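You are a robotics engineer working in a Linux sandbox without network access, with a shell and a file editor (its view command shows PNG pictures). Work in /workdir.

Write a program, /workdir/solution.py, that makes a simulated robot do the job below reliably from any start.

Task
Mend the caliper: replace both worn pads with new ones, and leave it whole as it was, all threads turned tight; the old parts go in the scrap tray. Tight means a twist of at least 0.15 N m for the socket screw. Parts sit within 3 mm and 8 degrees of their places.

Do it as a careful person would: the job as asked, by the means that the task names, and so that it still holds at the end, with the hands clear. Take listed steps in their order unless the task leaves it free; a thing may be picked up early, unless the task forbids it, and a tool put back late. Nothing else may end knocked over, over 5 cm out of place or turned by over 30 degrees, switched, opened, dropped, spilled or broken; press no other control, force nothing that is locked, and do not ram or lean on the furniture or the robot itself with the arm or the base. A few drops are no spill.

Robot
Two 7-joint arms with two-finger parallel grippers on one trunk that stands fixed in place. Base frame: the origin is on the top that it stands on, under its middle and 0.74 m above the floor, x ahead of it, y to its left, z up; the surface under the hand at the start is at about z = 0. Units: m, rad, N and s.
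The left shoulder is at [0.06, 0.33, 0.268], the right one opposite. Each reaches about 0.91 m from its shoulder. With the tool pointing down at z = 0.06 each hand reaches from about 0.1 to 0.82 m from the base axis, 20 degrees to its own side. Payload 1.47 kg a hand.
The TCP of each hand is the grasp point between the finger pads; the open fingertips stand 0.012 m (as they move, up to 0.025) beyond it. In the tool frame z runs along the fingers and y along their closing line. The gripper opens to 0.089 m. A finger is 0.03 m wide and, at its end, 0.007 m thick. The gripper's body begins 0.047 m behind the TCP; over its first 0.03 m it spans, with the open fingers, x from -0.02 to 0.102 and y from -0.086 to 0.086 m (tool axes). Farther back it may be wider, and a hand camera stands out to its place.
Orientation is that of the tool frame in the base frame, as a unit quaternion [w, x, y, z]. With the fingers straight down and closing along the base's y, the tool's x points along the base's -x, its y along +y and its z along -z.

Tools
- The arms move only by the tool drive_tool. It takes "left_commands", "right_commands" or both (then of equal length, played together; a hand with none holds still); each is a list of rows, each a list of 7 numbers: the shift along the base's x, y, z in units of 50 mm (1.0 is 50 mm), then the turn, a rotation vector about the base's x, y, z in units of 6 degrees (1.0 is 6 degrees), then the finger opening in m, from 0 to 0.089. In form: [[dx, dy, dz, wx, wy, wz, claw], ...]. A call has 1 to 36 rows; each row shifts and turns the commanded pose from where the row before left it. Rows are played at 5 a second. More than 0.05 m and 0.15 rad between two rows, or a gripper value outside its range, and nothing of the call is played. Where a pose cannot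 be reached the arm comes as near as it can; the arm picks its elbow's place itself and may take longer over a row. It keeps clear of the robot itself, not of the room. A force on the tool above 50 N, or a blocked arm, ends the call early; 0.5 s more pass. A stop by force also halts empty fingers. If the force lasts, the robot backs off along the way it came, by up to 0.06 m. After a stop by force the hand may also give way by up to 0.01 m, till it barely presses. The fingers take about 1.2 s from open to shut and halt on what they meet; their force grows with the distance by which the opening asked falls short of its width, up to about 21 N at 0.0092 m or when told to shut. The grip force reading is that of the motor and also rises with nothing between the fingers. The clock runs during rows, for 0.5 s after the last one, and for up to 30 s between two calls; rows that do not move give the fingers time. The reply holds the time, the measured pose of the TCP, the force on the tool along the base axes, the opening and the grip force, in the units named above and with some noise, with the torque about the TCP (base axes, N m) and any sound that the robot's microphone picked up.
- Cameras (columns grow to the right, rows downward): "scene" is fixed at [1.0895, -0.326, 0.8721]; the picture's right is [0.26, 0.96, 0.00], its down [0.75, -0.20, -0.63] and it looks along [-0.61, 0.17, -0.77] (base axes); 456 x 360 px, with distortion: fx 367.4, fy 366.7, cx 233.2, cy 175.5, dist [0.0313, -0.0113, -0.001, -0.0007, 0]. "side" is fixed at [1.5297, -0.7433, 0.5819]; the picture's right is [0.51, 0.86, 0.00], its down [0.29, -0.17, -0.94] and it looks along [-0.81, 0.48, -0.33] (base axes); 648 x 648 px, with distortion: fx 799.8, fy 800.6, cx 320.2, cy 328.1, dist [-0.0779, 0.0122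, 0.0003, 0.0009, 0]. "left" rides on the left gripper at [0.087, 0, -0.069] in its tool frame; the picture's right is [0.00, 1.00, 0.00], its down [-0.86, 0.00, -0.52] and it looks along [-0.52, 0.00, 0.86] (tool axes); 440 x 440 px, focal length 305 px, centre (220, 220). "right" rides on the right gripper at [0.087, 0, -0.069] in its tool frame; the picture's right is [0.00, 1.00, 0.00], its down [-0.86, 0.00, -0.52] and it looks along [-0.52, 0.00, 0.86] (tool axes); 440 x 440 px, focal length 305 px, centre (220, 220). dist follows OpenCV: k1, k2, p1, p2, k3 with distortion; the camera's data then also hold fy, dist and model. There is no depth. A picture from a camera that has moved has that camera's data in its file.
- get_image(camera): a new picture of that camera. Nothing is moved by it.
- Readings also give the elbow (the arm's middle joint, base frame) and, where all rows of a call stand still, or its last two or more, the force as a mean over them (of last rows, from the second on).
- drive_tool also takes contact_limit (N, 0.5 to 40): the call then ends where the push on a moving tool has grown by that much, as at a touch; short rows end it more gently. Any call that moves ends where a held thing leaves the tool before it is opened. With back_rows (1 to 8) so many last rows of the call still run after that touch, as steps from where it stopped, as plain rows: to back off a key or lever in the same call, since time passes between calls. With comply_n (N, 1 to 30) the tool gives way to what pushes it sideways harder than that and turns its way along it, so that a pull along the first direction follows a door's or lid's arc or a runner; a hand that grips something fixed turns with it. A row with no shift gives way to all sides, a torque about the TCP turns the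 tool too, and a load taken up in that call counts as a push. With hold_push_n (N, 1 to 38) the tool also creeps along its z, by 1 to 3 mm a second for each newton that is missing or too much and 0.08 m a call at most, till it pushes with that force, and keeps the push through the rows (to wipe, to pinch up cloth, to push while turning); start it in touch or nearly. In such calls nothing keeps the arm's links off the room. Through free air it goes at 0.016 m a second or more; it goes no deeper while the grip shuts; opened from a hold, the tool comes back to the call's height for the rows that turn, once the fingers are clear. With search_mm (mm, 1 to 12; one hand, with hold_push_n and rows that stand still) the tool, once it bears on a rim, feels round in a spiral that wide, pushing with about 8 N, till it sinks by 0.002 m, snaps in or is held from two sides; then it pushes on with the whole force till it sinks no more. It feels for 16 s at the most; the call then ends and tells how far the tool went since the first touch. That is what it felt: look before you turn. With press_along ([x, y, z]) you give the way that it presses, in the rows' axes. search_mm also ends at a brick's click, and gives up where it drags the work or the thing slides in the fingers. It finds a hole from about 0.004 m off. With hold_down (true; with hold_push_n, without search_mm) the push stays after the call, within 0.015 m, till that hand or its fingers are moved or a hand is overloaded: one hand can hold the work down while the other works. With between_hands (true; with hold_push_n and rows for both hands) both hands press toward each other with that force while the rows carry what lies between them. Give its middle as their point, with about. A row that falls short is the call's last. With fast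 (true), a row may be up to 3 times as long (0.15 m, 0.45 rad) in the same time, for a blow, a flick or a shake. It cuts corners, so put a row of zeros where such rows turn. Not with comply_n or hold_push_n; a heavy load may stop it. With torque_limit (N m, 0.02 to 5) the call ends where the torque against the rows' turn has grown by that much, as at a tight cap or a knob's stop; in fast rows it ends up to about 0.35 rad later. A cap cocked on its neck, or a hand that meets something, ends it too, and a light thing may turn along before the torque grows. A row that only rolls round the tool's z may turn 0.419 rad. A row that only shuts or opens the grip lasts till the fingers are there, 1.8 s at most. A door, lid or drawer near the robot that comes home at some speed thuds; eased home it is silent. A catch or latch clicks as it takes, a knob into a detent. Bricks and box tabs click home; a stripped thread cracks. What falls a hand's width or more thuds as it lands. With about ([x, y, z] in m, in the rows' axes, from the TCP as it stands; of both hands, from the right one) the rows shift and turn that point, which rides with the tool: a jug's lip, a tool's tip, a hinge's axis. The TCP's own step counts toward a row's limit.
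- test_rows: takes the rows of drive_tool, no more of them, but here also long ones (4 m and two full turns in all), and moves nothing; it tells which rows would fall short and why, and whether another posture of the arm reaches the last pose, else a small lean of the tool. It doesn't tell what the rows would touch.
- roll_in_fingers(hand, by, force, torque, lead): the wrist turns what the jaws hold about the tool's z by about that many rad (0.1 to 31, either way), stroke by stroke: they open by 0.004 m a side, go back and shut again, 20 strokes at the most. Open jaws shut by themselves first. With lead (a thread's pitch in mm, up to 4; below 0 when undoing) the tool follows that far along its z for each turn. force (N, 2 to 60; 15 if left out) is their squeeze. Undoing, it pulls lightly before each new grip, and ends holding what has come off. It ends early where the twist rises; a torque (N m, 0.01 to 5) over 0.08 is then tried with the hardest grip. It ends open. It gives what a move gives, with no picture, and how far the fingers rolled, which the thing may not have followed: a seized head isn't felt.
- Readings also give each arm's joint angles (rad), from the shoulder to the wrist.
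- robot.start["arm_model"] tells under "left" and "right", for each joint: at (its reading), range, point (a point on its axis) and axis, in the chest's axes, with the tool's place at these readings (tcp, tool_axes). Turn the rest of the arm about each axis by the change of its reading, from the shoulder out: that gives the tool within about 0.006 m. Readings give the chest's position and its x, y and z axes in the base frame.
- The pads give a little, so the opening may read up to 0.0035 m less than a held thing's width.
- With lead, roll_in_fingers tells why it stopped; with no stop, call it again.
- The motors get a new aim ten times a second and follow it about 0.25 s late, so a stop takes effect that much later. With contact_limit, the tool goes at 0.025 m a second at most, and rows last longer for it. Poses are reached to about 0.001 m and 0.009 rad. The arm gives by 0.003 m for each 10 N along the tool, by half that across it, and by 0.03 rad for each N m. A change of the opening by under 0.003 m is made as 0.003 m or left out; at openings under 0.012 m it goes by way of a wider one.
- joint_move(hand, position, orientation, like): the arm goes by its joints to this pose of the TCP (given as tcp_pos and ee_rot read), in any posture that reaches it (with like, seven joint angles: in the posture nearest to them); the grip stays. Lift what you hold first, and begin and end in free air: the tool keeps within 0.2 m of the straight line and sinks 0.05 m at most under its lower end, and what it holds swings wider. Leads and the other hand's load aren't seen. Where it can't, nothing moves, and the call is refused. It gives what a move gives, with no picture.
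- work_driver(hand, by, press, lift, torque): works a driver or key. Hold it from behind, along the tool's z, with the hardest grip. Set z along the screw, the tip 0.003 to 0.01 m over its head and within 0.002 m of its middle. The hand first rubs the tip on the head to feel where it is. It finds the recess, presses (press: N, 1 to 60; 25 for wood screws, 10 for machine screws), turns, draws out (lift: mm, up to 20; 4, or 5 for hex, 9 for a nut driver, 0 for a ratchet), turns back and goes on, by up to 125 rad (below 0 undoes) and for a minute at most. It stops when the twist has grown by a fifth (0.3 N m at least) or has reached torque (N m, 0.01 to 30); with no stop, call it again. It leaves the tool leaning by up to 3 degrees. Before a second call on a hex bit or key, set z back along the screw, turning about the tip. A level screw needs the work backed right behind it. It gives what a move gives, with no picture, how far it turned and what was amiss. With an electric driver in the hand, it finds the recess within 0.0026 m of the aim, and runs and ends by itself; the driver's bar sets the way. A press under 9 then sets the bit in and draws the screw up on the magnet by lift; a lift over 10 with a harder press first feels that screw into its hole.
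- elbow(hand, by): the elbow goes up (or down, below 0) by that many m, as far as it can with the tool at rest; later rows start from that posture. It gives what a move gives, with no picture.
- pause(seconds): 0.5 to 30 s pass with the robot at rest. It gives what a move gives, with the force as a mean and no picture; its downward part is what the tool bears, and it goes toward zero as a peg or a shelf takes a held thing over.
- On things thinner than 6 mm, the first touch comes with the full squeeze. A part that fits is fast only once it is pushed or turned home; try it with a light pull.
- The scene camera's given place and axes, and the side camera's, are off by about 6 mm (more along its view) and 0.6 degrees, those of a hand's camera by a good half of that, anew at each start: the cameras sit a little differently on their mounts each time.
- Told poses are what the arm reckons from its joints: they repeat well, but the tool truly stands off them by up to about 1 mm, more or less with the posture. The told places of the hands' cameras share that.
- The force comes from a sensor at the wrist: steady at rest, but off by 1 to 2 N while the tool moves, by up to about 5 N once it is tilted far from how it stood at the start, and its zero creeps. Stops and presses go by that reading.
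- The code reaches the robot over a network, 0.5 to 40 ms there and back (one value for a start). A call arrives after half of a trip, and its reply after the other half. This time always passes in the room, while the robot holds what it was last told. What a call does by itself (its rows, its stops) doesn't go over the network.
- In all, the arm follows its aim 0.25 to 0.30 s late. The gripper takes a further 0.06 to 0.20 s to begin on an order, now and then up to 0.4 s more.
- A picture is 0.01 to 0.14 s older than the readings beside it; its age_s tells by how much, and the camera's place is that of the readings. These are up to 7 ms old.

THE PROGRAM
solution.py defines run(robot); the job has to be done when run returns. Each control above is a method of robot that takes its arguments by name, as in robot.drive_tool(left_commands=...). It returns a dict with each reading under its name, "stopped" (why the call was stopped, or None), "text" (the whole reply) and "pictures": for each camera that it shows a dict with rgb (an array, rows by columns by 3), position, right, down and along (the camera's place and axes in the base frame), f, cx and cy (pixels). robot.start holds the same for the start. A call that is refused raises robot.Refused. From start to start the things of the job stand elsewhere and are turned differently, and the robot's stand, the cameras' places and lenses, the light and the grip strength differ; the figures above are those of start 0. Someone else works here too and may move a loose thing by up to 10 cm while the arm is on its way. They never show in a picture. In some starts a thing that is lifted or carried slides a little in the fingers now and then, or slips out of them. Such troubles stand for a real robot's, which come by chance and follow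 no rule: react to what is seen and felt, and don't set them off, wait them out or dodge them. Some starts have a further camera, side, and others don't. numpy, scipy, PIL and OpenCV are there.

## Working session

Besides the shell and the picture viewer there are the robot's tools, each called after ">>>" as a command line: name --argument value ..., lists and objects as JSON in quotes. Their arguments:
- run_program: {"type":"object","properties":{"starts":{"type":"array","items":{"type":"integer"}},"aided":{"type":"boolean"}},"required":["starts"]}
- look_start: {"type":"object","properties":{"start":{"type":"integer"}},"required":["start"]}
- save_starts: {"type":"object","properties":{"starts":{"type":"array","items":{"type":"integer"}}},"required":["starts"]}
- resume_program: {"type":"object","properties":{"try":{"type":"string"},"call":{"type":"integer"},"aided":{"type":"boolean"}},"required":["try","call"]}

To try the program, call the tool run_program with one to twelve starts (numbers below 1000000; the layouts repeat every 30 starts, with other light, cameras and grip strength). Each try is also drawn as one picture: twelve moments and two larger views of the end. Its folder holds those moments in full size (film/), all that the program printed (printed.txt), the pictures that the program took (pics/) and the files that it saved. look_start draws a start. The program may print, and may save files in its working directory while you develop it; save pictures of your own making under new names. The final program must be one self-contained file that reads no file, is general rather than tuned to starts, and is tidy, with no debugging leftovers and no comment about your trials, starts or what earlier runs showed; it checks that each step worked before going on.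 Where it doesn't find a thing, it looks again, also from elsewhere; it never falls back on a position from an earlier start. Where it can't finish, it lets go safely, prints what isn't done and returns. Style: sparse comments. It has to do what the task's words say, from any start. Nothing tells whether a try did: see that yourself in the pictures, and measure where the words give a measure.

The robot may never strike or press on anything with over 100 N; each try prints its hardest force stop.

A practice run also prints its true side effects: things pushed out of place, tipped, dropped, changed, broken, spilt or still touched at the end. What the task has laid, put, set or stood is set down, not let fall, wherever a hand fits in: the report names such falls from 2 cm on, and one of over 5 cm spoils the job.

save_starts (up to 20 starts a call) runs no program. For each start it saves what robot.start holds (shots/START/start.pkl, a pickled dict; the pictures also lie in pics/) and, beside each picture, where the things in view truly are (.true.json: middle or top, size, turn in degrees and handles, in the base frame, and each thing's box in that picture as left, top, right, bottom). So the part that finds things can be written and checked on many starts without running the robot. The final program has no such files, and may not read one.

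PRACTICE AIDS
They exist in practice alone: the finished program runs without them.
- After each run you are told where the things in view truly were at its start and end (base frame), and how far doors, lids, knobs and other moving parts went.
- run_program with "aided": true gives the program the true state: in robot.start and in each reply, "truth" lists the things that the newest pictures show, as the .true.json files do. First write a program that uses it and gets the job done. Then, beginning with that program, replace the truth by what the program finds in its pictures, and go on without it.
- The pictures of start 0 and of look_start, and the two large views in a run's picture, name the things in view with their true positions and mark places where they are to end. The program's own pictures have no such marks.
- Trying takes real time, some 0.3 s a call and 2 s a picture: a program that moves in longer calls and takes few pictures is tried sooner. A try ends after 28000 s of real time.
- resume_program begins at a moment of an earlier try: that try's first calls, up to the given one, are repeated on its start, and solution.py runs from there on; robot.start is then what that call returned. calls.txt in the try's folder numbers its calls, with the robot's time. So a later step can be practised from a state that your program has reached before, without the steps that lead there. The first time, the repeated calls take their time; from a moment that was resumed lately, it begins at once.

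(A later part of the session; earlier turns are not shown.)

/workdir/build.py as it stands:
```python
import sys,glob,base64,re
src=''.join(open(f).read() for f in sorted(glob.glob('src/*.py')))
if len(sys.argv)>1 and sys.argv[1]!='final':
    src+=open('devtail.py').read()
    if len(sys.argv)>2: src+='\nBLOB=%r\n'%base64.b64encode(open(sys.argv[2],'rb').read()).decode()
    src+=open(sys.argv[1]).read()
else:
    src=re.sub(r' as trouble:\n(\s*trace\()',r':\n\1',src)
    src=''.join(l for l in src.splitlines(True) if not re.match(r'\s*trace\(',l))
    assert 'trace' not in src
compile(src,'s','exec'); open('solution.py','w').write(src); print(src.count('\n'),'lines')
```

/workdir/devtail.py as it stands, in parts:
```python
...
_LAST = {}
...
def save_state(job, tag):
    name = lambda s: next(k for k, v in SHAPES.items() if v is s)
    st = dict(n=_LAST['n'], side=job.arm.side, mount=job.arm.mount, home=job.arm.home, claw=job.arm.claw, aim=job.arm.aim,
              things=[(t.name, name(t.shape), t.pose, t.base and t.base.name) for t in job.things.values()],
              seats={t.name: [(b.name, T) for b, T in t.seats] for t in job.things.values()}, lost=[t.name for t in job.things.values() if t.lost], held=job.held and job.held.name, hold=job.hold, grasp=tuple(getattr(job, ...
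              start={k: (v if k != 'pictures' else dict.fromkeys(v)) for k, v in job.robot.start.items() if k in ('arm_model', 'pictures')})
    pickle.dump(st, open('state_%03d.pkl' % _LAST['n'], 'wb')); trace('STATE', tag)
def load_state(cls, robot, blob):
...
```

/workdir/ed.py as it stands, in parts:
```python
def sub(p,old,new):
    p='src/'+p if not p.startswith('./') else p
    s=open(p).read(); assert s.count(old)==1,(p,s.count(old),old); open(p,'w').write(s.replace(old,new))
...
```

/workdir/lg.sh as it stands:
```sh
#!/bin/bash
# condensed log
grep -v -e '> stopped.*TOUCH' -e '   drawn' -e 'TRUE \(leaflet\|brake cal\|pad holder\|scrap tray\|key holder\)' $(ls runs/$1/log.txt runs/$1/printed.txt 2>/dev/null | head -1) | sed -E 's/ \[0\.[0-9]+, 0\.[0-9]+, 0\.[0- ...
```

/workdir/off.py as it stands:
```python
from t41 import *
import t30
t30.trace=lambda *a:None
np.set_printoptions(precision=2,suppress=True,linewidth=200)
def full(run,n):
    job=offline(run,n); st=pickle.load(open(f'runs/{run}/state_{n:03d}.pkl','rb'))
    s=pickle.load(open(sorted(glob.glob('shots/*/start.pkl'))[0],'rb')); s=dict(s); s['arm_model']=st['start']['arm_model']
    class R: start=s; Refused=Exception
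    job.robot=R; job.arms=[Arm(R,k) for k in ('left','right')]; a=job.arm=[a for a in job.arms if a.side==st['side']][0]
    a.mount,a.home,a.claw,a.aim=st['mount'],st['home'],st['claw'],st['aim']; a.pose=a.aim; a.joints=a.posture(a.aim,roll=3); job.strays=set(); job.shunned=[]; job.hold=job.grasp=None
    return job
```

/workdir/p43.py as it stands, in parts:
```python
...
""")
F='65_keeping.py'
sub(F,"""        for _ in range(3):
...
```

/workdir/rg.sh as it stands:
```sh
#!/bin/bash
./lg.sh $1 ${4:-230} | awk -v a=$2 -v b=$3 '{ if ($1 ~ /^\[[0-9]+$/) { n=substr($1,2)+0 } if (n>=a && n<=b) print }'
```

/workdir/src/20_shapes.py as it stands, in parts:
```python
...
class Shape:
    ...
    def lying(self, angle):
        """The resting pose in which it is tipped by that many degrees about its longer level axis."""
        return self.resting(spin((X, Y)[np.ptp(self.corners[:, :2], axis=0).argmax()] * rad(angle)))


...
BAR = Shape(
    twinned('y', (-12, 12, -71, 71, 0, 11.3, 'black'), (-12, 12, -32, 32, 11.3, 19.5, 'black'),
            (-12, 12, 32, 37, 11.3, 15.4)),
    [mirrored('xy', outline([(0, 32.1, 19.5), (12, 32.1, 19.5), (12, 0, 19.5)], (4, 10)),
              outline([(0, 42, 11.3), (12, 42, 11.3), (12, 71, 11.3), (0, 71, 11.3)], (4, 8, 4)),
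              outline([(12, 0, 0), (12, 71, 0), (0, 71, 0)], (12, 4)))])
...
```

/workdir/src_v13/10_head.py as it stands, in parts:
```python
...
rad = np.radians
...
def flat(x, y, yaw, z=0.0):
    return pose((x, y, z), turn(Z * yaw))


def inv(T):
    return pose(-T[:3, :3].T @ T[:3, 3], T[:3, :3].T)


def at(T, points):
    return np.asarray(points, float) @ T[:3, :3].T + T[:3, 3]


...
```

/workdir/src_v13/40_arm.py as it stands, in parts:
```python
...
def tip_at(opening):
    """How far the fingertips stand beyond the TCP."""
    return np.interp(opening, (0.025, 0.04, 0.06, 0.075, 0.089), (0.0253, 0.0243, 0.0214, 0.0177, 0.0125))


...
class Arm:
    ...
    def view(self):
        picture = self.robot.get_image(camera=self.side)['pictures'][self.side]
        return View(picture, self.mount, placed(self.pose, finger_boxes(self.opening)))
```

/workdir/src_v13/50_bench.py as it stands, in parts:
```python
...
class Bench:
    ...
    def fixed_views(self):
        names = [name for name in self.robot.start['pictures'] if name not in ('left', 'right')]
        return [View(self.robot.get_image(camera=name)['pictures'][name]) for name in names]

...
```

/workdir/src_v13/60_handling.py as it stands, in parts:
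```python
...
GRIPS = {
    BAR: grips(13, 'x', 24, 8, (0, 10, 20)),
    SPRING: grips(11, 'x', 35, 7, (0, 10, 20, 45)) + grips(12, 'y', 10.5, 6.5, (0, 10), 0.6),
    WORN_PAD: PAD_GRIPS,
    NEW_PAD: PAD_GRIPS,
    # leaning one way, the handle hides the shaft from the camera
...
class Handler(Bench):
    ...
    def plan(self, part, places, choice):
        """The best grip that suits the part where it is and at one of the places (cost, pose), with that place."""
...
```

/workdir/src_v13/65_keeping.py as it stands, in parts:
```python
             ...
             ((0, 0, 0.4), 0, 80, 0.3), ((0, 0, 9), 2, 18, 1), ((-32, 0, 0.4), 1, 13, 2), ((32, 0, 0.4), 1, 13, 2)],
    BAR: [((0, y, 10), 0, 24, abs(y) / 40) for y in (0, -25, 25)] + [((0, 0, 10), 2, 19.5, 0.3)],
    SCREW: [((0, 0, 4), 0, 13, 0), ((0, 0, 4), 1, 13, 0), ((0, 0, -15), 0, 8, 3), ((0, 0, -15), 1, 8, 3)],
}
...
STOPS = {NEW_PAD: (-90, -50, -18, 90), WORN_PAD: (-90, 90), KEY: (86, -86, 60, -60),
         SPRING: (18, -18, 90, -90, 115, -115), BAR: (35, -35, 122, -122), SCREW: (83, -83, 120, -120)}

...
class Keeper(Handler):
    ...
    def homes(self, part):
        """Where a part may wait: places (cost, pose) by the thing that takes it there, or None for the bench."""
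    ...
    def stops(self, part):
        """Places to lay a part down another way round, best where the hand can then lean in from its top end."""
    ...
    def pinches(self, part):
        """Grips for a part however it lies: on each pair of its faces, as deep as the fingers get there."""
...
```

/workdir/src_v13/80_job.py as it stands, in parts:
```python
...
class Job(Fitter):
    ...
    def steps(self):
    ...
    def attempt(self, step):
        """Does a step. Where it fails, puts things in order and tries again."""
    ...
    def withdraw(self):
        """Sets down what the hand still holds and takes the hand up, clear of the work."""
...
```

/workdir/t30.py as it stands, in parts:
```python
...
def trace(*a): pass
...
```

```bash
cd /workdir && cat e8.py; cat t41.py | head -40; cat t57.py | head -40
```

```text
def throw(job, part, rng):
    arm = job.arm; src = part.pose[:3, 3].copy()
    dst = job.things['caliper' if part.root().name != 'caliper' else 'tray' if part.shape is WORN_PAD else 'rack'].pose[:3, 3]
    if part.shape is KEY: job.take_key()
    else: job.take(part, lambda: [(0, part.pose)])
    for _ in range(200):
        a = rng.uniform(0, 6.3); p = src + (dst - src) * rng.uniform(0, 1) + rng.uniform(0.03, 0.2) * np.array([np.cos(a), np.sin(a), 0])
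        p[2] = rng.uniform(0.13, 0.24)
        T = pose(p) @ spin(Z * rng.uniform(0, 6.3)) @ DOWN @ spin(Y * rng.uniform(-0.5, 0.9)) @ spin(X * rng.uniform(-0.5, 0.5))
        q = arm.posture(T)
        if p[0] < XMAX and q is not None and job.room([q], 0.089, True) > 0.02 and job.route(T, arm.opening): break
    job.travel(T)
    trace('FORCED DROP', part.name, p)
    arm.grip(OPEN); arm.grip(0); arm.opening = 0
    job.check_hold()
def run(robot):
    if 'BLOB' in globals(): job, tag = load_state(Job, robot, BLOB)
    else:
        job = Job(Spy(robot)); job.attempt(job.prepare); save_state(job, 0)
    rng = np.random.default_rng(SEED); res = []
    for name in NAMES:
        part = job.things[name]; t0 = _LAST.get('t', 0); thrown = []
        def step():
            if not thrown:
                thrown.append(1); throw(job, part, rng)
            if part.shape is KEY: job.return_key()
            elif part.shape is WORN_PAD: job.scrap(name)
            elif not (part.base or upright(part.pose)): raise Trouble('not upright')
        try:
            job.attempt(step); res.append((name, 'OK', round(_LAST['t'] - t0))); save_state(job, 0)
        except Exception:
            print(traceback.format_exc()[-600:]); res.append((name, 'FAIL')); job.arm.view(); job.fixed_views()
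            if job.held or part.shape is KEY: break
            del job.things[name]
            NAMES[:] = [n if n != name else next(m for m in NAMES if m in job.things) for n in NAMES] if any(m in job.things for m in NAMES) else []
    print(res)
from t30 import *
import t30,time
t30.trace=print
def offline(run,n):
    st=pickle.load(open(f'runs/{run}/state_{n:03d}.pkl','rb'))
    job=object.__new__(Job); job.things={}; job.held=None
    for n,s,T,b in st['things']: job.add(n,globals()[s],T)
    for n,s,T,b in st['things']: job.things[n].base=b and job.things[b]
    for t in job.things.values(): t.seats=[(job.things[b],T) for b,T in st['seats'][t.name]]
    return job
if __name__=='__main__':
    shape=FIRST_LOOKS['rack'][0]; v,_=getview('051_start164',22,0.089)
    print(sight(shape,flat(0.7196,-0.4673,rad(82.98)),v,STANDING,[])[1])
    job=offline('051_start173',99); key=job.things['key']; key.lost=True; key.base=None
    views=[getview('051_start173',c,0.089)[0] for c in (266,268,271)]
    for dz in (0.003,-0.02):
        key.pose=flat(*job.head(1)[:2],rad(100),HEAD_TOP+dz); t=time.time()
        f=job.spot(key,key.pose[:3,3]*[1,1,0],0.15,views); print(f[:2],at(f[2],KEY.middle),f[2][:3,2],time.time()-t)
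    ims=[overlay(v,KEY,f[2],(0,0,440,440),1) for v in views]
    Image.fromarray(np.hstack(ims)).save('v/a.png')
from t41 import *
import t30,re,sys
np.set_printoptions(precision=2,suppress=True,linewidth=200)
t30.trace=lambda *a:None
acc={True:[],False:[]}
for f in sorted(glob.glob('runs/07[056]*/log.txt')):
    L=open(f).read().split('\n'); cur=None
    for l in L:
        if 'take new pad' in l: cur=l
        elif cur and 'gauge new' in l:
            ok=cur.split()[6]=='0.03' and '-1.]' in cur; cur=None
            if not ok: continue
            try: v,tool=getview(f.split('/')[1],int(l.split()[0][1:]),0.03)
            except KeyError: continue
            T,s=max((refine(NEW_PAD,tool@inv(g.tool),[v],spread_of(1,1,2,2,.5,.5)) for g in PAD_GRIPS if g.width>0.02 and g.cost<0.01),key=lambda f:f[1])
            if s<0.6: continue
            faces=bool(T[:3,1]@(v.camera[:3,3]-T[:3,3])>0)
            xs,zs=np.meshgrid(np.arange(-60,60,0.2),np.arange(72,-6,-0.2)); ims=[]
            for y in ((13.8,2.5) if faces else (-2.5,13.8)):
                uv=v.project(at(T,np.c_[xs.ravel(),0*xs.ravel()+y,zs.ravel()]*MM)).astype(np.float32).reshape(*xs.shape,2)
                ims.append(cv2.remap(np.uint8(np.sqrt(v.rgb/255)*255),uv[...,0],uv[...,1],cv2.INTER_CUBIC))
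            acc[faces].append(ims)
rows=[]
for k in acc:
    print(k,len(acc[k])); m=np.uint8(np.median(acc[k],0))
    for im in m:
        for x in (-52,-42,42,52): im[::6,int((x+60)/.2)]=(255,0,0)
        for z in (0,3,49,52): im[int((72-z)/.2),::6]=(255,0,0)
    rows.append(np.hstack(m))
Image.fromarray(np.vstack(rows)).save('v/a.png')
```

```bash
cd /workdir && cat > p45.py <<'EOF'
from ed import *
sub('65_keeping.py', """    BAR: [((0, y, 10), 0, 24, abs(y) / 40) for y in (0, -25, 25)] + [((0, 0, 10), 2, 19.5, 0.3)],
""", """    BAR: [((0, 0, 10), 0, 24, 0), ((0, -25, 10), 0, 24, 0.6), ((0, 25, 10), 0, 24, 0.6), ((0, 0, 0), 0, 24, 0.3),
          ((0, 0, 10), 2, 19.5, 0.3), ((-8, 0, 10), 2, 19.5, 0.6), ((8, 0, 10), 2, 19.5, 0.6)],
""")
sub('65_keeping.py', "BAR: (35, -35, 122, -122)", "BAR: (35, -35, 125, -125)")
EOF
python3 p45.py && cat > t58.py <<'EOF'
from off import *
job=full('076_start241',335); bar=job.things['bar']
for ang in (180,90,-90):
  for yaw in (0,50,130,200):
    bar.pose=flat(0.4418,-0.5794,rad(yaw))@BAR.lying(ang); t=time.time()
    g,P=job.plan(bar,sum(job.homes(bar).values(),job.stops(bar)),job.pinches(bar))
    print(ang,yaw,g.point*1000,g.width,round(g.cost,2),'tip',at(g.tool,Z*tip_at(g.width))*1000,'tilt',round(np.degrees(np.arccos(P[2,2]))),'low',round(at(P,BAR.corners)[:,2].min()*1000,1),round(time.time()-t,1))
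EOF
head -12 t30.py; python3 build.py e4.py && python3 t58.py
```

```text
import sys,glob,pickle,json
src=''.join(open(f).read() for f in sorted(glob.glob('src/*.py'))); exec(src)
def trace(*a): pass
from pic import pics
from PIL import Image
def getview(run,call,opening=0.0177):
    st=pickle.load(open(sorted(glob.glob(f'runs/{run}/state_*.pkl'))[0],'rb'))
    f=pics(run)[call]; d=json.load(open(f[:-4]+'.json')); d['rgb']=np.array(Image.open(f))
    tool=camera_pose(d)@inv(pose((0.00115,-0.0004,0))@CAMERA_IN_TOOL)
    return View(d,st['mount'],placed(tool,finger_boxes(opening))),tool
def overlay(view,shape,T,crop,s):
    x0,y0,x1,y1=crop
2100 lines
180 0 [0. 0. 0.] 0.024 0.75 tip [0. 0. 5.] tilt 125 low 0.0 4.3
180 50 [0. 0. 0.] 0.024 0.75 tip [ 0. -0.  5.] tilt 125 low 0.0 3.9
180 130 [0. 0. 0.] 0.024 0.75 tip [ 0. -0.  5.] tilt 125 low 0.0 4.3
180 200 [0. 0. 0.] 0.024 0.75 tip [0. 0. 5.] tilt 125 low 0.0 5.0
90 0 [-8.  0. 10.] 0.0195 1.05 tip [-3.  0. 10.] tilt 35 low 0.0 3.9
90 50 [-8.  0. 10.] 0.0195 1.28 tip [-4.98  8.06 10.  ] tilt 35 low 0.0 2.9
90 130 [-8.  0. 10.] 0.0195 1.05 tip [-3.  0. 10.] tilt 35 low 0.0 3.0
90 200 [-8.  0. 10.] 0.0195 1.05 tip [-3.  0. 10.] tilt 35 low 0.0 2.8
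-90 0 [ 8.  0. 10.] 0.0195 1.05 tip [ 3.  0. 10.] tilt 35 low 0.0 4.4
-90 50 [ 8.  0. 10.] 0.0195 1.3 tip [  7.82 -15.69  10.  ] tilt 35 low 0.0 2.6
-90 130 [ 8.  0. 10.] 0.0195 1.05 tip [ 3. -0. 10.] tilt 35 low 0.0 3.7
-90 200 [ 8.  0. 10.] 0.0195 1.28 tip [ 4.98 -8.06 10.  ] tilt 35 low 0.0 2.9
```

```bash
cd /workdir && cat > e15.py <<'EOF'
def run(robot):
    job, tag = load_state(Job, robot, BLOB); arm = job.arm; _LAST['n'] = 345
    arm.aim = arm.pose; arm.claw = 0
    p = job.things['bar']; p.lost = p.fell = True; p.base = None; p.pose = arm.pose @ inv(GRIPS[BAR][0].tool)
    try:
        job.attempt(job.recover); save_state(job, tag)
        for k, (name, step) in list(enumerate(job.steps()))[tag:]:
            trace('=====', k, name); job.attempt(step); save_state(job, k + 1)
        job.withdraw(); print('ALL DONE')
    except Exception:
        trace(traceback.format_exc()); print(traceback.format_exc()[-300:]); job.arm.view(); job.fixed_views()
EOF
python3 build.py e15.py runs/076_start241/state_335.pkl
```

```text
2112 lines
```

>>> resume_program --try "076_start241" --call 345

```text
start 241: the program ran to its end; ended at 1605 s after 566 calls; force stops 0; side effects: none; picture: runs/077_start241/film.png
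truly, at the start (base frame, m): new brake pad middle [0.142, -0.235, 0.04], turned -45.0 degrees; pad spring middle [0.266, -0.441, 0.099], turned -45.0 degrees; new brake pad middle [0.176, -0.2, 0.04], turned -45.0 degrees; pad spring middle [0.3, -0.407, 0.099], turned -45.0 degrees; retaining bar middle [0.283, -0.424, 0.119], turned -45.0 degrees; socket screw middle [0.242, -0.465, 0.114], turned -45.0 degrees; worn pad middle [0.267, -0.44, 0.072], turned -45.0 degrees; worn pad middle [0.299, -0.408, 0.072], turned 135.0 degrees; scrap tray top [0.639, -0.56, 0.004], turned -58.0 degrees; hex key middle [0.183, -0.07, 0.054], turned 65.0 degrees; key holder middle [0.215, -0.085, 0.018], turned -25.0 degrees; leaflet middle [0.455, -0.269, 0.133], turned -44.0 degrees
truly, at the end (base frame, m): new brake pad middle [0.27, -0.439, 0.072], turned -45.0 degrees; pad spring middle [0.268, -0.442, 0.099], turned -45.0 degrees; new brake pad middle [0.297, -0.411, 0.072], turned 135.0 degrees; pad spring middle [0.3, -0.408, 0.099], turned -45.0 degrees; retaining bar middle [0.283, -0.425, 0.119], turned 135.0 degrees; socket screw middle [0.648, -0.623, 0.012], turned -73.0 degrees; worn pad middle [0.615, -0.576, 0.009], turned -58.0 degrees; worn pad middle [0.671, -0.54, 0.009], turned 122.0 degrees; scrap tray top [0.639, -0.56, 0.004], turned -58.0 degrees; scrap tray middle [0.639, -0.56, 0.015], turned -58.0 degrees; leaflet middle [0.455, -0.269, 0.133], turned -44.0 degrees; brake caliper middle [0.283, -0.425, 0.072], turned -45.0 degrees
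[485 854s] TROUBLE the screw 1 is not in the bar
[671 1210s] TROUBLE the screw 2 is not in the bar
[804 1426s] TROUBLE no grip suits the screw 2
[841 1486s] TROUBLE the screw 2 is not where it was
[905 1592s] TROUBLE no grip suits the screw 2
f.homes(part).values(), self.stops(part)), self.pinches(part))
    ~~~~~~~~~^^^^^^^^^^^^^^^^^^^^^^^^^^^^^^^^^^^^^^^^^^^^^^^^^^^^^^^^^^^^^^^^^^^^^^^^^^^^^^^^^^^^
  File "solution.py", line 1193, in take
    raise Trouble(f'no grip suits the {part.name}')
<run_path>.Trouble: no grip suits the screw 2
```

```bash
cd /workdir; ./rg.sh 077_start241 345 910 200 | grep -v -e '> ' -e travel -e settle -e stroke -e poised -e 'other posture' -e felt | head -150
```

```text
[353 636s] spot bar [(0.0, 0.0), (0.62, 0.38), (1.19, 0.51), (0.7, 0.39), (0.99, 0.36), (1.72, 0.87), (0.87, 0.52)]
[359 647s] spot bar [(0.0, 0.0), (1.14, 0.43), (0.94, 0.3), (1.73, 0.85), (0.75, 0.38)]
[359 647s] hunt bar 1.7274 0.8471 None [ 0.4419 -0.5797 0.01 ] [[-0.66, 0.76, 0.0], [0.76, 0.66, -0.0], [-0.0, 0.0, -1.0]]
[359 647s] take bar 0.024 [-0. 0. 1.] [ 0.4803 -0.6125 0.021 ]
[362 657s] locate bar 0.8101 [-0. -0.1 -0.1 0.4 -0.5 0.1]
[364 658s] locate bar 0.9114 [ 0.4 0.3 -0.1 0.6 -0.8 -0.1]
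[366 662s] gripped 0.0239 [-0.4 0.1 0.2 -1.5 1. 0.3] [0.36 0.26 0.48]
[369 665s] gauge bar 0.8511 [-0.3 -0.1 -0.4 -0.6 -9.2 1.6] 0.0239
[373 673s] gauge bar 0.7447 [ 0. -0. -0.3 -0.6 -14.3 1.2] 0.0239
[375 680s] lowered bar 0.0005 T [ 1.6 0.3 -0.5] [ 0.1 -0.3 0.5 0.7 0.1 2.3]
[384 692s] spot bar [(0.0, 0.0), (0.76, 0.26), (1.36, 0.61), (0.95, 0.38)]
[390 703s] spot bar [(0.0, 0.0), (0.69, 0.18), (0.16, 0.12), (1.58, 0.75), (0.29, 0.19), (0.88, 0.3), (0.27, 0.19)]
[390 703s] hunt bar 1.5772 0.747 None [ 0.4801 -0.6152 0.0123] [[-0.0, -0.0, -1.0], [-0.95, 0.32, 0.0], [0.32, 0.95, -0.0]]
[390 703s] take bar 0.0195 [ 1. -0. -0.] [ 0.4594 -0.5693 0.0069]
[393 713s] locate bar 0.8921 [-0.2 0.2 0.2 1.9 -0.7 -0.6]
[395 714s] locate bar 0.8102 [ 0.3 -0.1 0.3 1.3 -0.7 0.1]
[397 717s] gripped 0.0199 [ 0.5 -0.1 0.1 2. -1.7 -2.4] [0.17 0.19 0.33]
[400 720s] gauge wide 0 0.703 0.8039 [ 0.2 0.7 -0.2 10.3 -36.8 0.9]
[400 720s] gauge bar 0.8039 [ 0. -0.7 -0.2 -21.7 31.5 1. ] 0.0199
[400 720s] SLID
[403 725s] gauge bar 0.7843 [ 0.1 0.2 -0.4 -0.3 2.2 2.9] 0.0199
[405 731s] lowered bar 0.0022 T [ 1.6 0.3 -0.2] [ 0.6 -0.7 2.2 -4. -7.9 0.3]
[414 743s] spot bar [(0.0, 0.0), (1.75, 0.88), (1.02, 0.4), (1.53, 0.72)]
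[420 753s] spot bar [(0.0, 0.0), (1.73, 0.85), (0.63, 0.28), (0.94, 0.33), (1.43, 0.62), (0.79, 0.38)]
[420 753s] hunt bar 1.7333 0.8513 None [ 0.4605 -0.5682 0.0101] [[0.62, 0.79, 0.0], [-0.79, 0.62, 0.0], [-0.0, -0.0, 1.0]]
[420 753s] STATE 12
[420 753s] ===== 12 fit the bar
[420 753s] take bar 0.024 [ 0. 0. -1.] [ 0.2827 -0.425 0.1089]
[423 760s] locate bar 0.9407 [-0.4 0.7 -0.1 -0.8 -1. 1.3]
[425 761s] locate bar 0.8444 [ 0.6 -0.1 0.5 -0.3 -0.4 -0.1]
[428 766s] gripped 0.0239 [-0.2 -0.1 -0.3 -2.8 0.9 2.3] [0.25 0.25 0.55]
[433 773s] gauge bar 0.7532 [ 0.3 0.2 -0.2 -0.4 1.6 -2.3] 0.0239
[433 773s] locate caliper 0.9399 [-0.5 0.1 0.2 -0.1 -0.2 0.1]
[437 778s] lowered bar 0.0 Tc [ 0.6 1. -2.1] [ 0.3 0.3 0. -3. 4.7 0.3]
[440 781s] locate caliper 0.9091 [ 0.2 0.1 -0. 0.6 -0.2 -0.3]
[440 781s] inspect bar 0.8125 [-0.4 -0.5 0.4 14. -1.1 0.2]
[440 781s] fitted bar [-0.1 -0.2 0.4 11. 3.6 0.5]
[440 781s] STATE 13
[440 781s] ===== 13 tighten screw 1
[440 781s] take key 0.018 [ 0. 0. -1.] [ 0.1836 -0.0716 0.0055]
[443 785s] locate holder 0.6555 [-4.6 1.8 -0.3 -2.6 -2.3 0.1]
[443 785s] inspect key 0.7565 [ 2. -0.5 -0.2 -5.4 -21.7 5.6]
[445 786s] locate holder 0.5979 [ 0. 0.1 0.2 -0.5 -0.8 -0.4]
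[445 786s] inspect key 0.7182 [ 1.8 1.2 0.4 -9.7 -9.2 -5.3]
[448 791s] gripped 0.0176 [ 0.3 0.4 -0.6 -0.2 0.3 0.9] [0.24 0.35 0.66]
[453 799s] gauge key 0.8108 [ 2.9 0.4 -0. 8.4 -32.2 4.1] 0.0176
[453 799s] SLID
[453 799s] locate caliper 0.8308 [-0.2 0.6 -0.2 0.4 -0.2 0.3]
[460 811s] gauge key 0.7703 [ 0.2 -0. -0.5 -3. -0.1 -3.4] 0.0176
[460 811s] locate caliper 0.9048 [ 0.8 -0.8 -0.3 -0.1 -1.4 -0.3]
[467 822s] gauge key 0.7838 [ 0.6 -0.3 0.1 -4.2 0.1 -1.9] 0.0176
[467 822s] locate caliper 0.8844 [ 0.2 -0.1 0.1 -0.1 -0.9 0.1]
[477 842s] gauge key 0.7368 [-0.7 0. -2.6 -3.9 0.9 -4.9] 0.0176
[477 842s] SLID
[477 842s] locate holder 0.8018 [ 3.8 -2.1 0.1 -0. 0.5 6.6]
[479 848s] lowered key 0.0008 T [0.2 0.2 0.8] [ 0. -0.6 0.8 -4.7 0.7 -0.7]
[480 848s] locate holder 0.8172 [-0.3 -0.4 -0.2 -0.6 1.5 4.5]
[485 854s] screw 0.2326 [ 1.8 1.7 -0.1 -1.2 0.8 8.5]
[485 854s] TROUBLE the screw 1 is not in the bar
[493 867s] spot screw 1 [(0.0, 0.0), (0.43, 0.12), (0.9, 0.54), (0.71, 0.53), (0.8, 0.5), (0.74, 0.56), (0.71, 0.51), (0.77, 0.57), (1.02, 0.71), (0.96, 0.65)]
[499 876s] spot screw 1 [(0.0, 0.0), (0.34, 0.14), (0.72, 0.41), (0.46, 0.29), (0.22, 0.11), (1.02, 0.6), (0.58, 0.42)]
[499 876s] hunt screw 1 1.0217 0.5975 None [ 0.4056 -0.4599 0.0203] [[-0.93, -0.37, 0.0], [-0.37, 0.93, -0.0], [-0.0, -0.0, -1.0]]
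[506 890s] spot screw 1 [(0.0, 0.0), (0.42, 0.22), (0.92, 0.59), (0.75, 0.6), (0.51, 0.31), (0.75, 0.55), (0.93, 0.68)]
[512 901s] spot screw 1 [(0.0, 0.0), (0.46, 0.27), (0.14, 0.14), (0.8, 0.46), (0.35, 0.21), (1.03, 0.65), (0.05, 0.18)]
[512 901s] hunt screw 1 1.0346 0.6452 None [ 0.2495 -0.3039 0.0202] [[0.03, -1.0, 0.0], [-1.0, -0.03, -0.0], [0.0, -0.0, -1.0]]
[518 911s] spot screw 1 [(0.0, 0.0), (0.47, 0.34), (1.18, 0.73), (0.92, 0.66), (1.07, 0.53), (0.97, 0.73), (0.98, 0.67), (0.86, 0.65)]
[524 920s] spot screw 1 [(0.0, 0.0), (1.31, 0.76), (0.67, 0.44), (0.81, 0.36), (0.93, 0.57)]
[524 920s] hunt screw 1 1.3112 0.7597 None [ 0.3374 -0.5898 0.0048] [[0.0, -0.12, -0.99], [1.0, 0.02, 0.0], [0.02, -0.99, 0.12]]
[524 920s] take screw 1 0.013 [ 0.66 -0. -0.76] [ 0.3239 -0.3841 0.1274]
[527 927s] locate screw 1 0.74 [ 0.2 1.1 0.1 -0. 0. 9.9]
[529 928s] locate screw 1 0.7045 [ 0.1 0.1 0.5 -0. 0. 32.2]
[532 932s] gripped 0.0128 [ 0.3 0.6 0.2 -2.1 0.4 0.8] [1.48 0.92 1.99]
[535 935s] gauge wide 1 0.5556 0.6667 [ 0.1 -2.7 0.5 -13.5 -0.7 0.4]
[535 935s] gauge wide 4 0.6667 0.7037 [ 0.6 -8. 1.2 -55.9 -2.8 2.2]
[535 935s] gauge screw 1 0.7037 [-8. -0.1 1.2 0.3 56. 2.3] 0.0128
[535 935s] SLID
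[537 939s] gauge wide -1 0.5769 0.7 [-0.4 5.9 -0.1 23.9 0.9 2.8]
[537 939s] gauge screw 1 0.7 [ 5.9 -0. -0.1 -0.7 -23.9 2.8] 0.0128
[537 939s] SLID
[539 945s] lowered screw 1 -0.0043 None [1.9 0.6 1.4] [-0.4 0.2 -4.3 4.1 -1.2 3.4]
[548 959s] spot screw 1 [(0.0, 0.0), (0.55, 0.31), (1.27, 0.8), (0.66, 0.54), (1.17, 0.67), (0.89, 0.66), (0.72, 0.55)]
[554 969s] spot screw 1 [(0.0, 0.0), (1.37, 0.82), (0.56, 0.37), (0.81, 0.41), (0.8, 0.51)]
[554 969s] hunt screw 1 1.3719 0.8158 None [ 0.4637 -0.5237 0.0048] [[0.01, -0.12, -0.99], [1.0, 0.04, 0.0], [0.04, -0.99, 0.12]]
[554 969s] take screw 1 0.013 [ 0.33 0. -0.95] [ 0.3239 -0.3841 0.1274]
[557 980s] locate screw 1 0.8704 [ 0.4 0.1 0. -0.1 -0. 16.8]
[559 981s] locate screw 1 0.7407 [-0.4 0.5 0. -0.2 -0. -5.7]
[561 984s] gripped 0.0128 [-0.3 0.1 -0.1 0.2 -0. 2.1] [2. 0.67 2.16]
[564 987s] gauge screw 1 0.8611 [ 0.1 -0. -0.2 0.4 -18.2 -2.6] 0.0128
[566 994s] gauge screw 1 0.8286 [ 0.1 0.3 -0.1 4.4 -19.5 0.1] 0.0128
[566 994s] locate caliper 0.9148 [-0.8 0.4 0.4 0.2 1.7 -1.7]
[569 1001s] lowered screw 1 -0.0001 T [0.2 1. 0.2] [ 0. 0.4 -0.1 1. -2. 2.4]
[572 1004s] locate caliper 0.8289 [ 0.6 -0.6 0.4 0.6 0.9 -3.7]
[572 1004s] inspect screw 1 0.775 [ 0.1 0. 0. -0.1 1.1 0. ]
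[572 1004s] take key 0.018 [ 0. 0. -1.] [ 0.182 -0.0729 0.0067]
[575 1008s] locate holder 0.8584 [-0.1 -0.1 0.6 4.9 -4.1 6.4]
[575 1008s] inspect key 0.872 [ 0.2 -0.3 0.3 -3.5 -2.8 -0.6]
[577 1010s] locate holder 0.7685 [ 0.1 0.6 -0.4 1.4 -1.6 -3.6]
[577 1010s] inspect key 0.7091 [ 0.9 -0. -0.6 2.7 -11.1 1.9]
[582 1016s] gripped 0.0176 [-0. -0.3 0.3 1.7 3.4 -3. ] [0.37 0.66 0.52]
[587 1025s] gauge key 0.7922 [ 1. -0.7 -0.6 -7. -3.6 1.1] 0.0176
[587 1025s] SLID
[587 1025s] locate caliper 0.8308 [-0.3 0.7 -0.1 0.2 -0.4 1.3]
[618 1110s] tighten 0.21 -0.0006
[619 1111s] tighten 0.33 -0.0006
[620 1112s] tighten 0.4 -0.0006
[621 1113s] eased [0.09 0.14 0.05]
[626 1122s] gauge key 0.8442 [-0.4 0.4 -0.1 5.5 -0.9 2.1] 0.0176
[626 1122s] locate caliper 0.8876 [-0.3 -0.1 -0.2 -0.1 0.1 -1.5]
[632 1133s] STATE 14
[632 1133s] ===== 14 tighten screw 2
[636 1146s] gauge wide 0 0.5432 0.716 [ 0.5 0.3 -4.7 4. -7.3 1. ]
[636 1146s] gauge key 0.716 [-0.1 0.6 -4.7 8.3 0.9 1. ] 0.0181
[636 1146s] SLID
[636 1146s] locate caliper 0.8734 [ 0.4 0.3 -0.4 -0.3 -1.1 -0.9]
[644 1162s] gauge key 0.7468 [-0.1 -0.3 0.1 -1.3 2.9 0.4] 0.0181
[644 1162s] locate caliper 0.8896 [ 0.3 -0.8 0.1 -0.2 -0.7 -0.1]
[653 1178s] gauge key 0.7342 [-0.1 -0.1 -0.1 -1. 1.6 -0.6] 0.0181
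[653 1178s] locate caliper 0.887 [-0. 0.3 -0.2 0.2 -0.3 -0.5]
[659 1191s] BINDS True [ 0.4 0.4 -0.3] [-0.02 0.02 -0.01] -0.0015
[663 1198s] gauge key 0.8228 [-0.3 0.3 -0. 0.7 1.8 -0.6] 0.0181
[663 1198s] locate holder 0.8319 [-0. -0.4 0.1 -1.1 1. 4.2]
[665 1204s] lowered key -0.0002 T [0.4 0.2 1.2] [-0. -0.1 -0.2 -2.3 0.3 4.2]
[666 1204s] locate holder 0.8041 [ 0.1 -0.5 -0.1 -1.6 1.3 -1.8]
[671 1210s] screw 0.2143 [ 2.4 -3. -0. 1.2 2.5 17.9]
[671 1210s] TROUBLE the screw 2 is not in the bar
[679 1222s] spot screw 2 [(0.0, 0.0), (0.3, 0.1), (0.87, 0.56), (0.85, 0.61), (0.56, 0.36), (0.94, 0.66), (0.97, 0.67), (1.06, 0.76), (0.87, 0.57)]
[685 1236s] spot screw 2 [(0.0, 0.0), (0.05, 0.0), (0.19, 0.11), (0.13, 0.07), (1.09, 0.64)]
[685 1236s] hunt screw 2 1.086 0.638 None [ 0.3187 -0.5466 0.0203] [[-0.69, -0.72, 0.0], [-0.72, 0.69, -0.0], [-0.0, -0.0, -1.0]]
[693 1250s] spot screw 2 [(0.0, 0.0), (0.4, 0.27), (0.77, 0.49), (0.71, 0.53), (0.67, 0.42), (0.73, 0.56)]
[700 1263s] spot screw 2 [(0.0, 0.0), (0.72, 0.42), (0.44, 0.36), (0.59, 0.38), (0.66, 0.55), (0.63, 0.5)]
[700 1263s] hunt screw 2 0.7203 0.4228 None [ 0.0964 -0.3634 0.0043] [[-0.08, -0.09, -0.99], [0.75, -0.67, -0.0], [-0.66, -0.74, 0.12]]
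[706 1275s] spot screw 2 [(0.0, 0.0), (0.47, 0.32), (0.65, 0.37), (0.88, 0.66), (0.15, 0.08), (0.88, 0.66), (1.01, 0.73), (1.12, 0.75)]
[712 1284s] spot screw 2 [(0.0, 0.0), (0.41, 0.27), (0.18, 0.1), (0.72, 0.45), (0.19, 0.11), (1.03, 0.61)]
[712 1284s] hunt screw 2 1.0284 0.6076 None [ 0.3163 -0.5471 0.0202] [[-0.86, -0.52, 0.0], [-0.52, 0.86, -0.0], [-0.0, -0.0, -1.0]]
[718 1294s] spot screw 2 [(0.0, 0.0), (0.56, 0.35), (0.7, 0.4), (0.64, 0.49), (0.47, 0.26), (0.99, 0.69), (0.86, 0.62)]
[724 1305s] spot screw 2 [(0.0, 0.0), (0.48, 0.27), (0.7, 0.43), (0.15, 0.08), (1.03, 0.63)]
[724 1305s] hunt screw 2 1.0295 0.6299 None [ 0.2488 -0.3042 0.0203] [[0.72, 0.69, 0.0], [0.69, -0.72, 0.0], [0.0, -0.0, -1.0]]
[730 1314s] spot screw 2 [(0.0, 0.0), (0.44, 0.25), (1.2, 0.7), (0.86, 0.61), (0.22, 0.13), (0.94, 0.69), (0.97, 0.7), (0.83, 0.57), (0.89, 0.65), (0.85, 0.6)]
[738 1324s] spot screw 2 [(0.0, 0.0), (1.07, 0.57), (0.68, 0.5), (0.14, 0.08), (0.64, 0.44), (0.61, 0.39)]
[738 1324s] hunt screw 2 1.0734 0.5701 None [ 0.5367 -0.4697 0.0044] [[0.07, -0.1, -0.99], [0.81, 0.59, 0.0], [0.59, -0.8, 0.12]]
[744 1334s] spot screw 2 [(0.0, 0.0), (0.28, 0.17), (0.1, 0.04), (0.69, 0.55)]
[751 1344s] spot screw 2 [(0.0, 0.0), (0.76, 0.49), (0.71, 0.53), (0.51, 0.35), (0.51, 0.46), (0.61, 0.5)]
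[756 1348s] spot screw 2 [(0.0, 0.0), (0.8, 0.48), (0.59, 0.37), (0.57, 0.35), (0.25, 0.2), (0.74, 0.5)]
[756 1348s] hunt screw 2 0.7956 0.48 None [ 0.0188 -0.2907 0.0045] [[0.1, 0.07, -0.99], [-0.54, 0.84, -0.0], [0.83, 0.54, 0.12]]
[762 1360s] spot screw 2 [(0.0, 0.0), (0.41, 0.25), (0.4, 0.25), (0.76, 0.6)]
[768 1370s] spot screw 2 [(0.0, 0.0), (0.05, 0.0), (0.24, 0.14), (0.57, 0.4), (0.23, 0.13), (1.07, 0.58), (0.79, 0.53), (1.27, 0.76)]
[768 1370s] hunt screw 2 1.2708 0.7614 None [ 0.3163 -0.5461 0.0113] [[0.5, 0.86, -0.02], [0.86, -0.5, -0.04], [-0.05, -0.0, -1.0]]
[768 1370s] take screw 2 0.008 [ 0.52 -0. 0.85] [ 0.4665 -0.5397 0.0052]
[771 1378s] locate screw 2 0.4375 [ 0.4 0.7 0. 0. 0.1 -1.1]
[771 1378s] searched screw 2 0.0 [ -31.5 88.5 0. 0. 0. -279.3]
```

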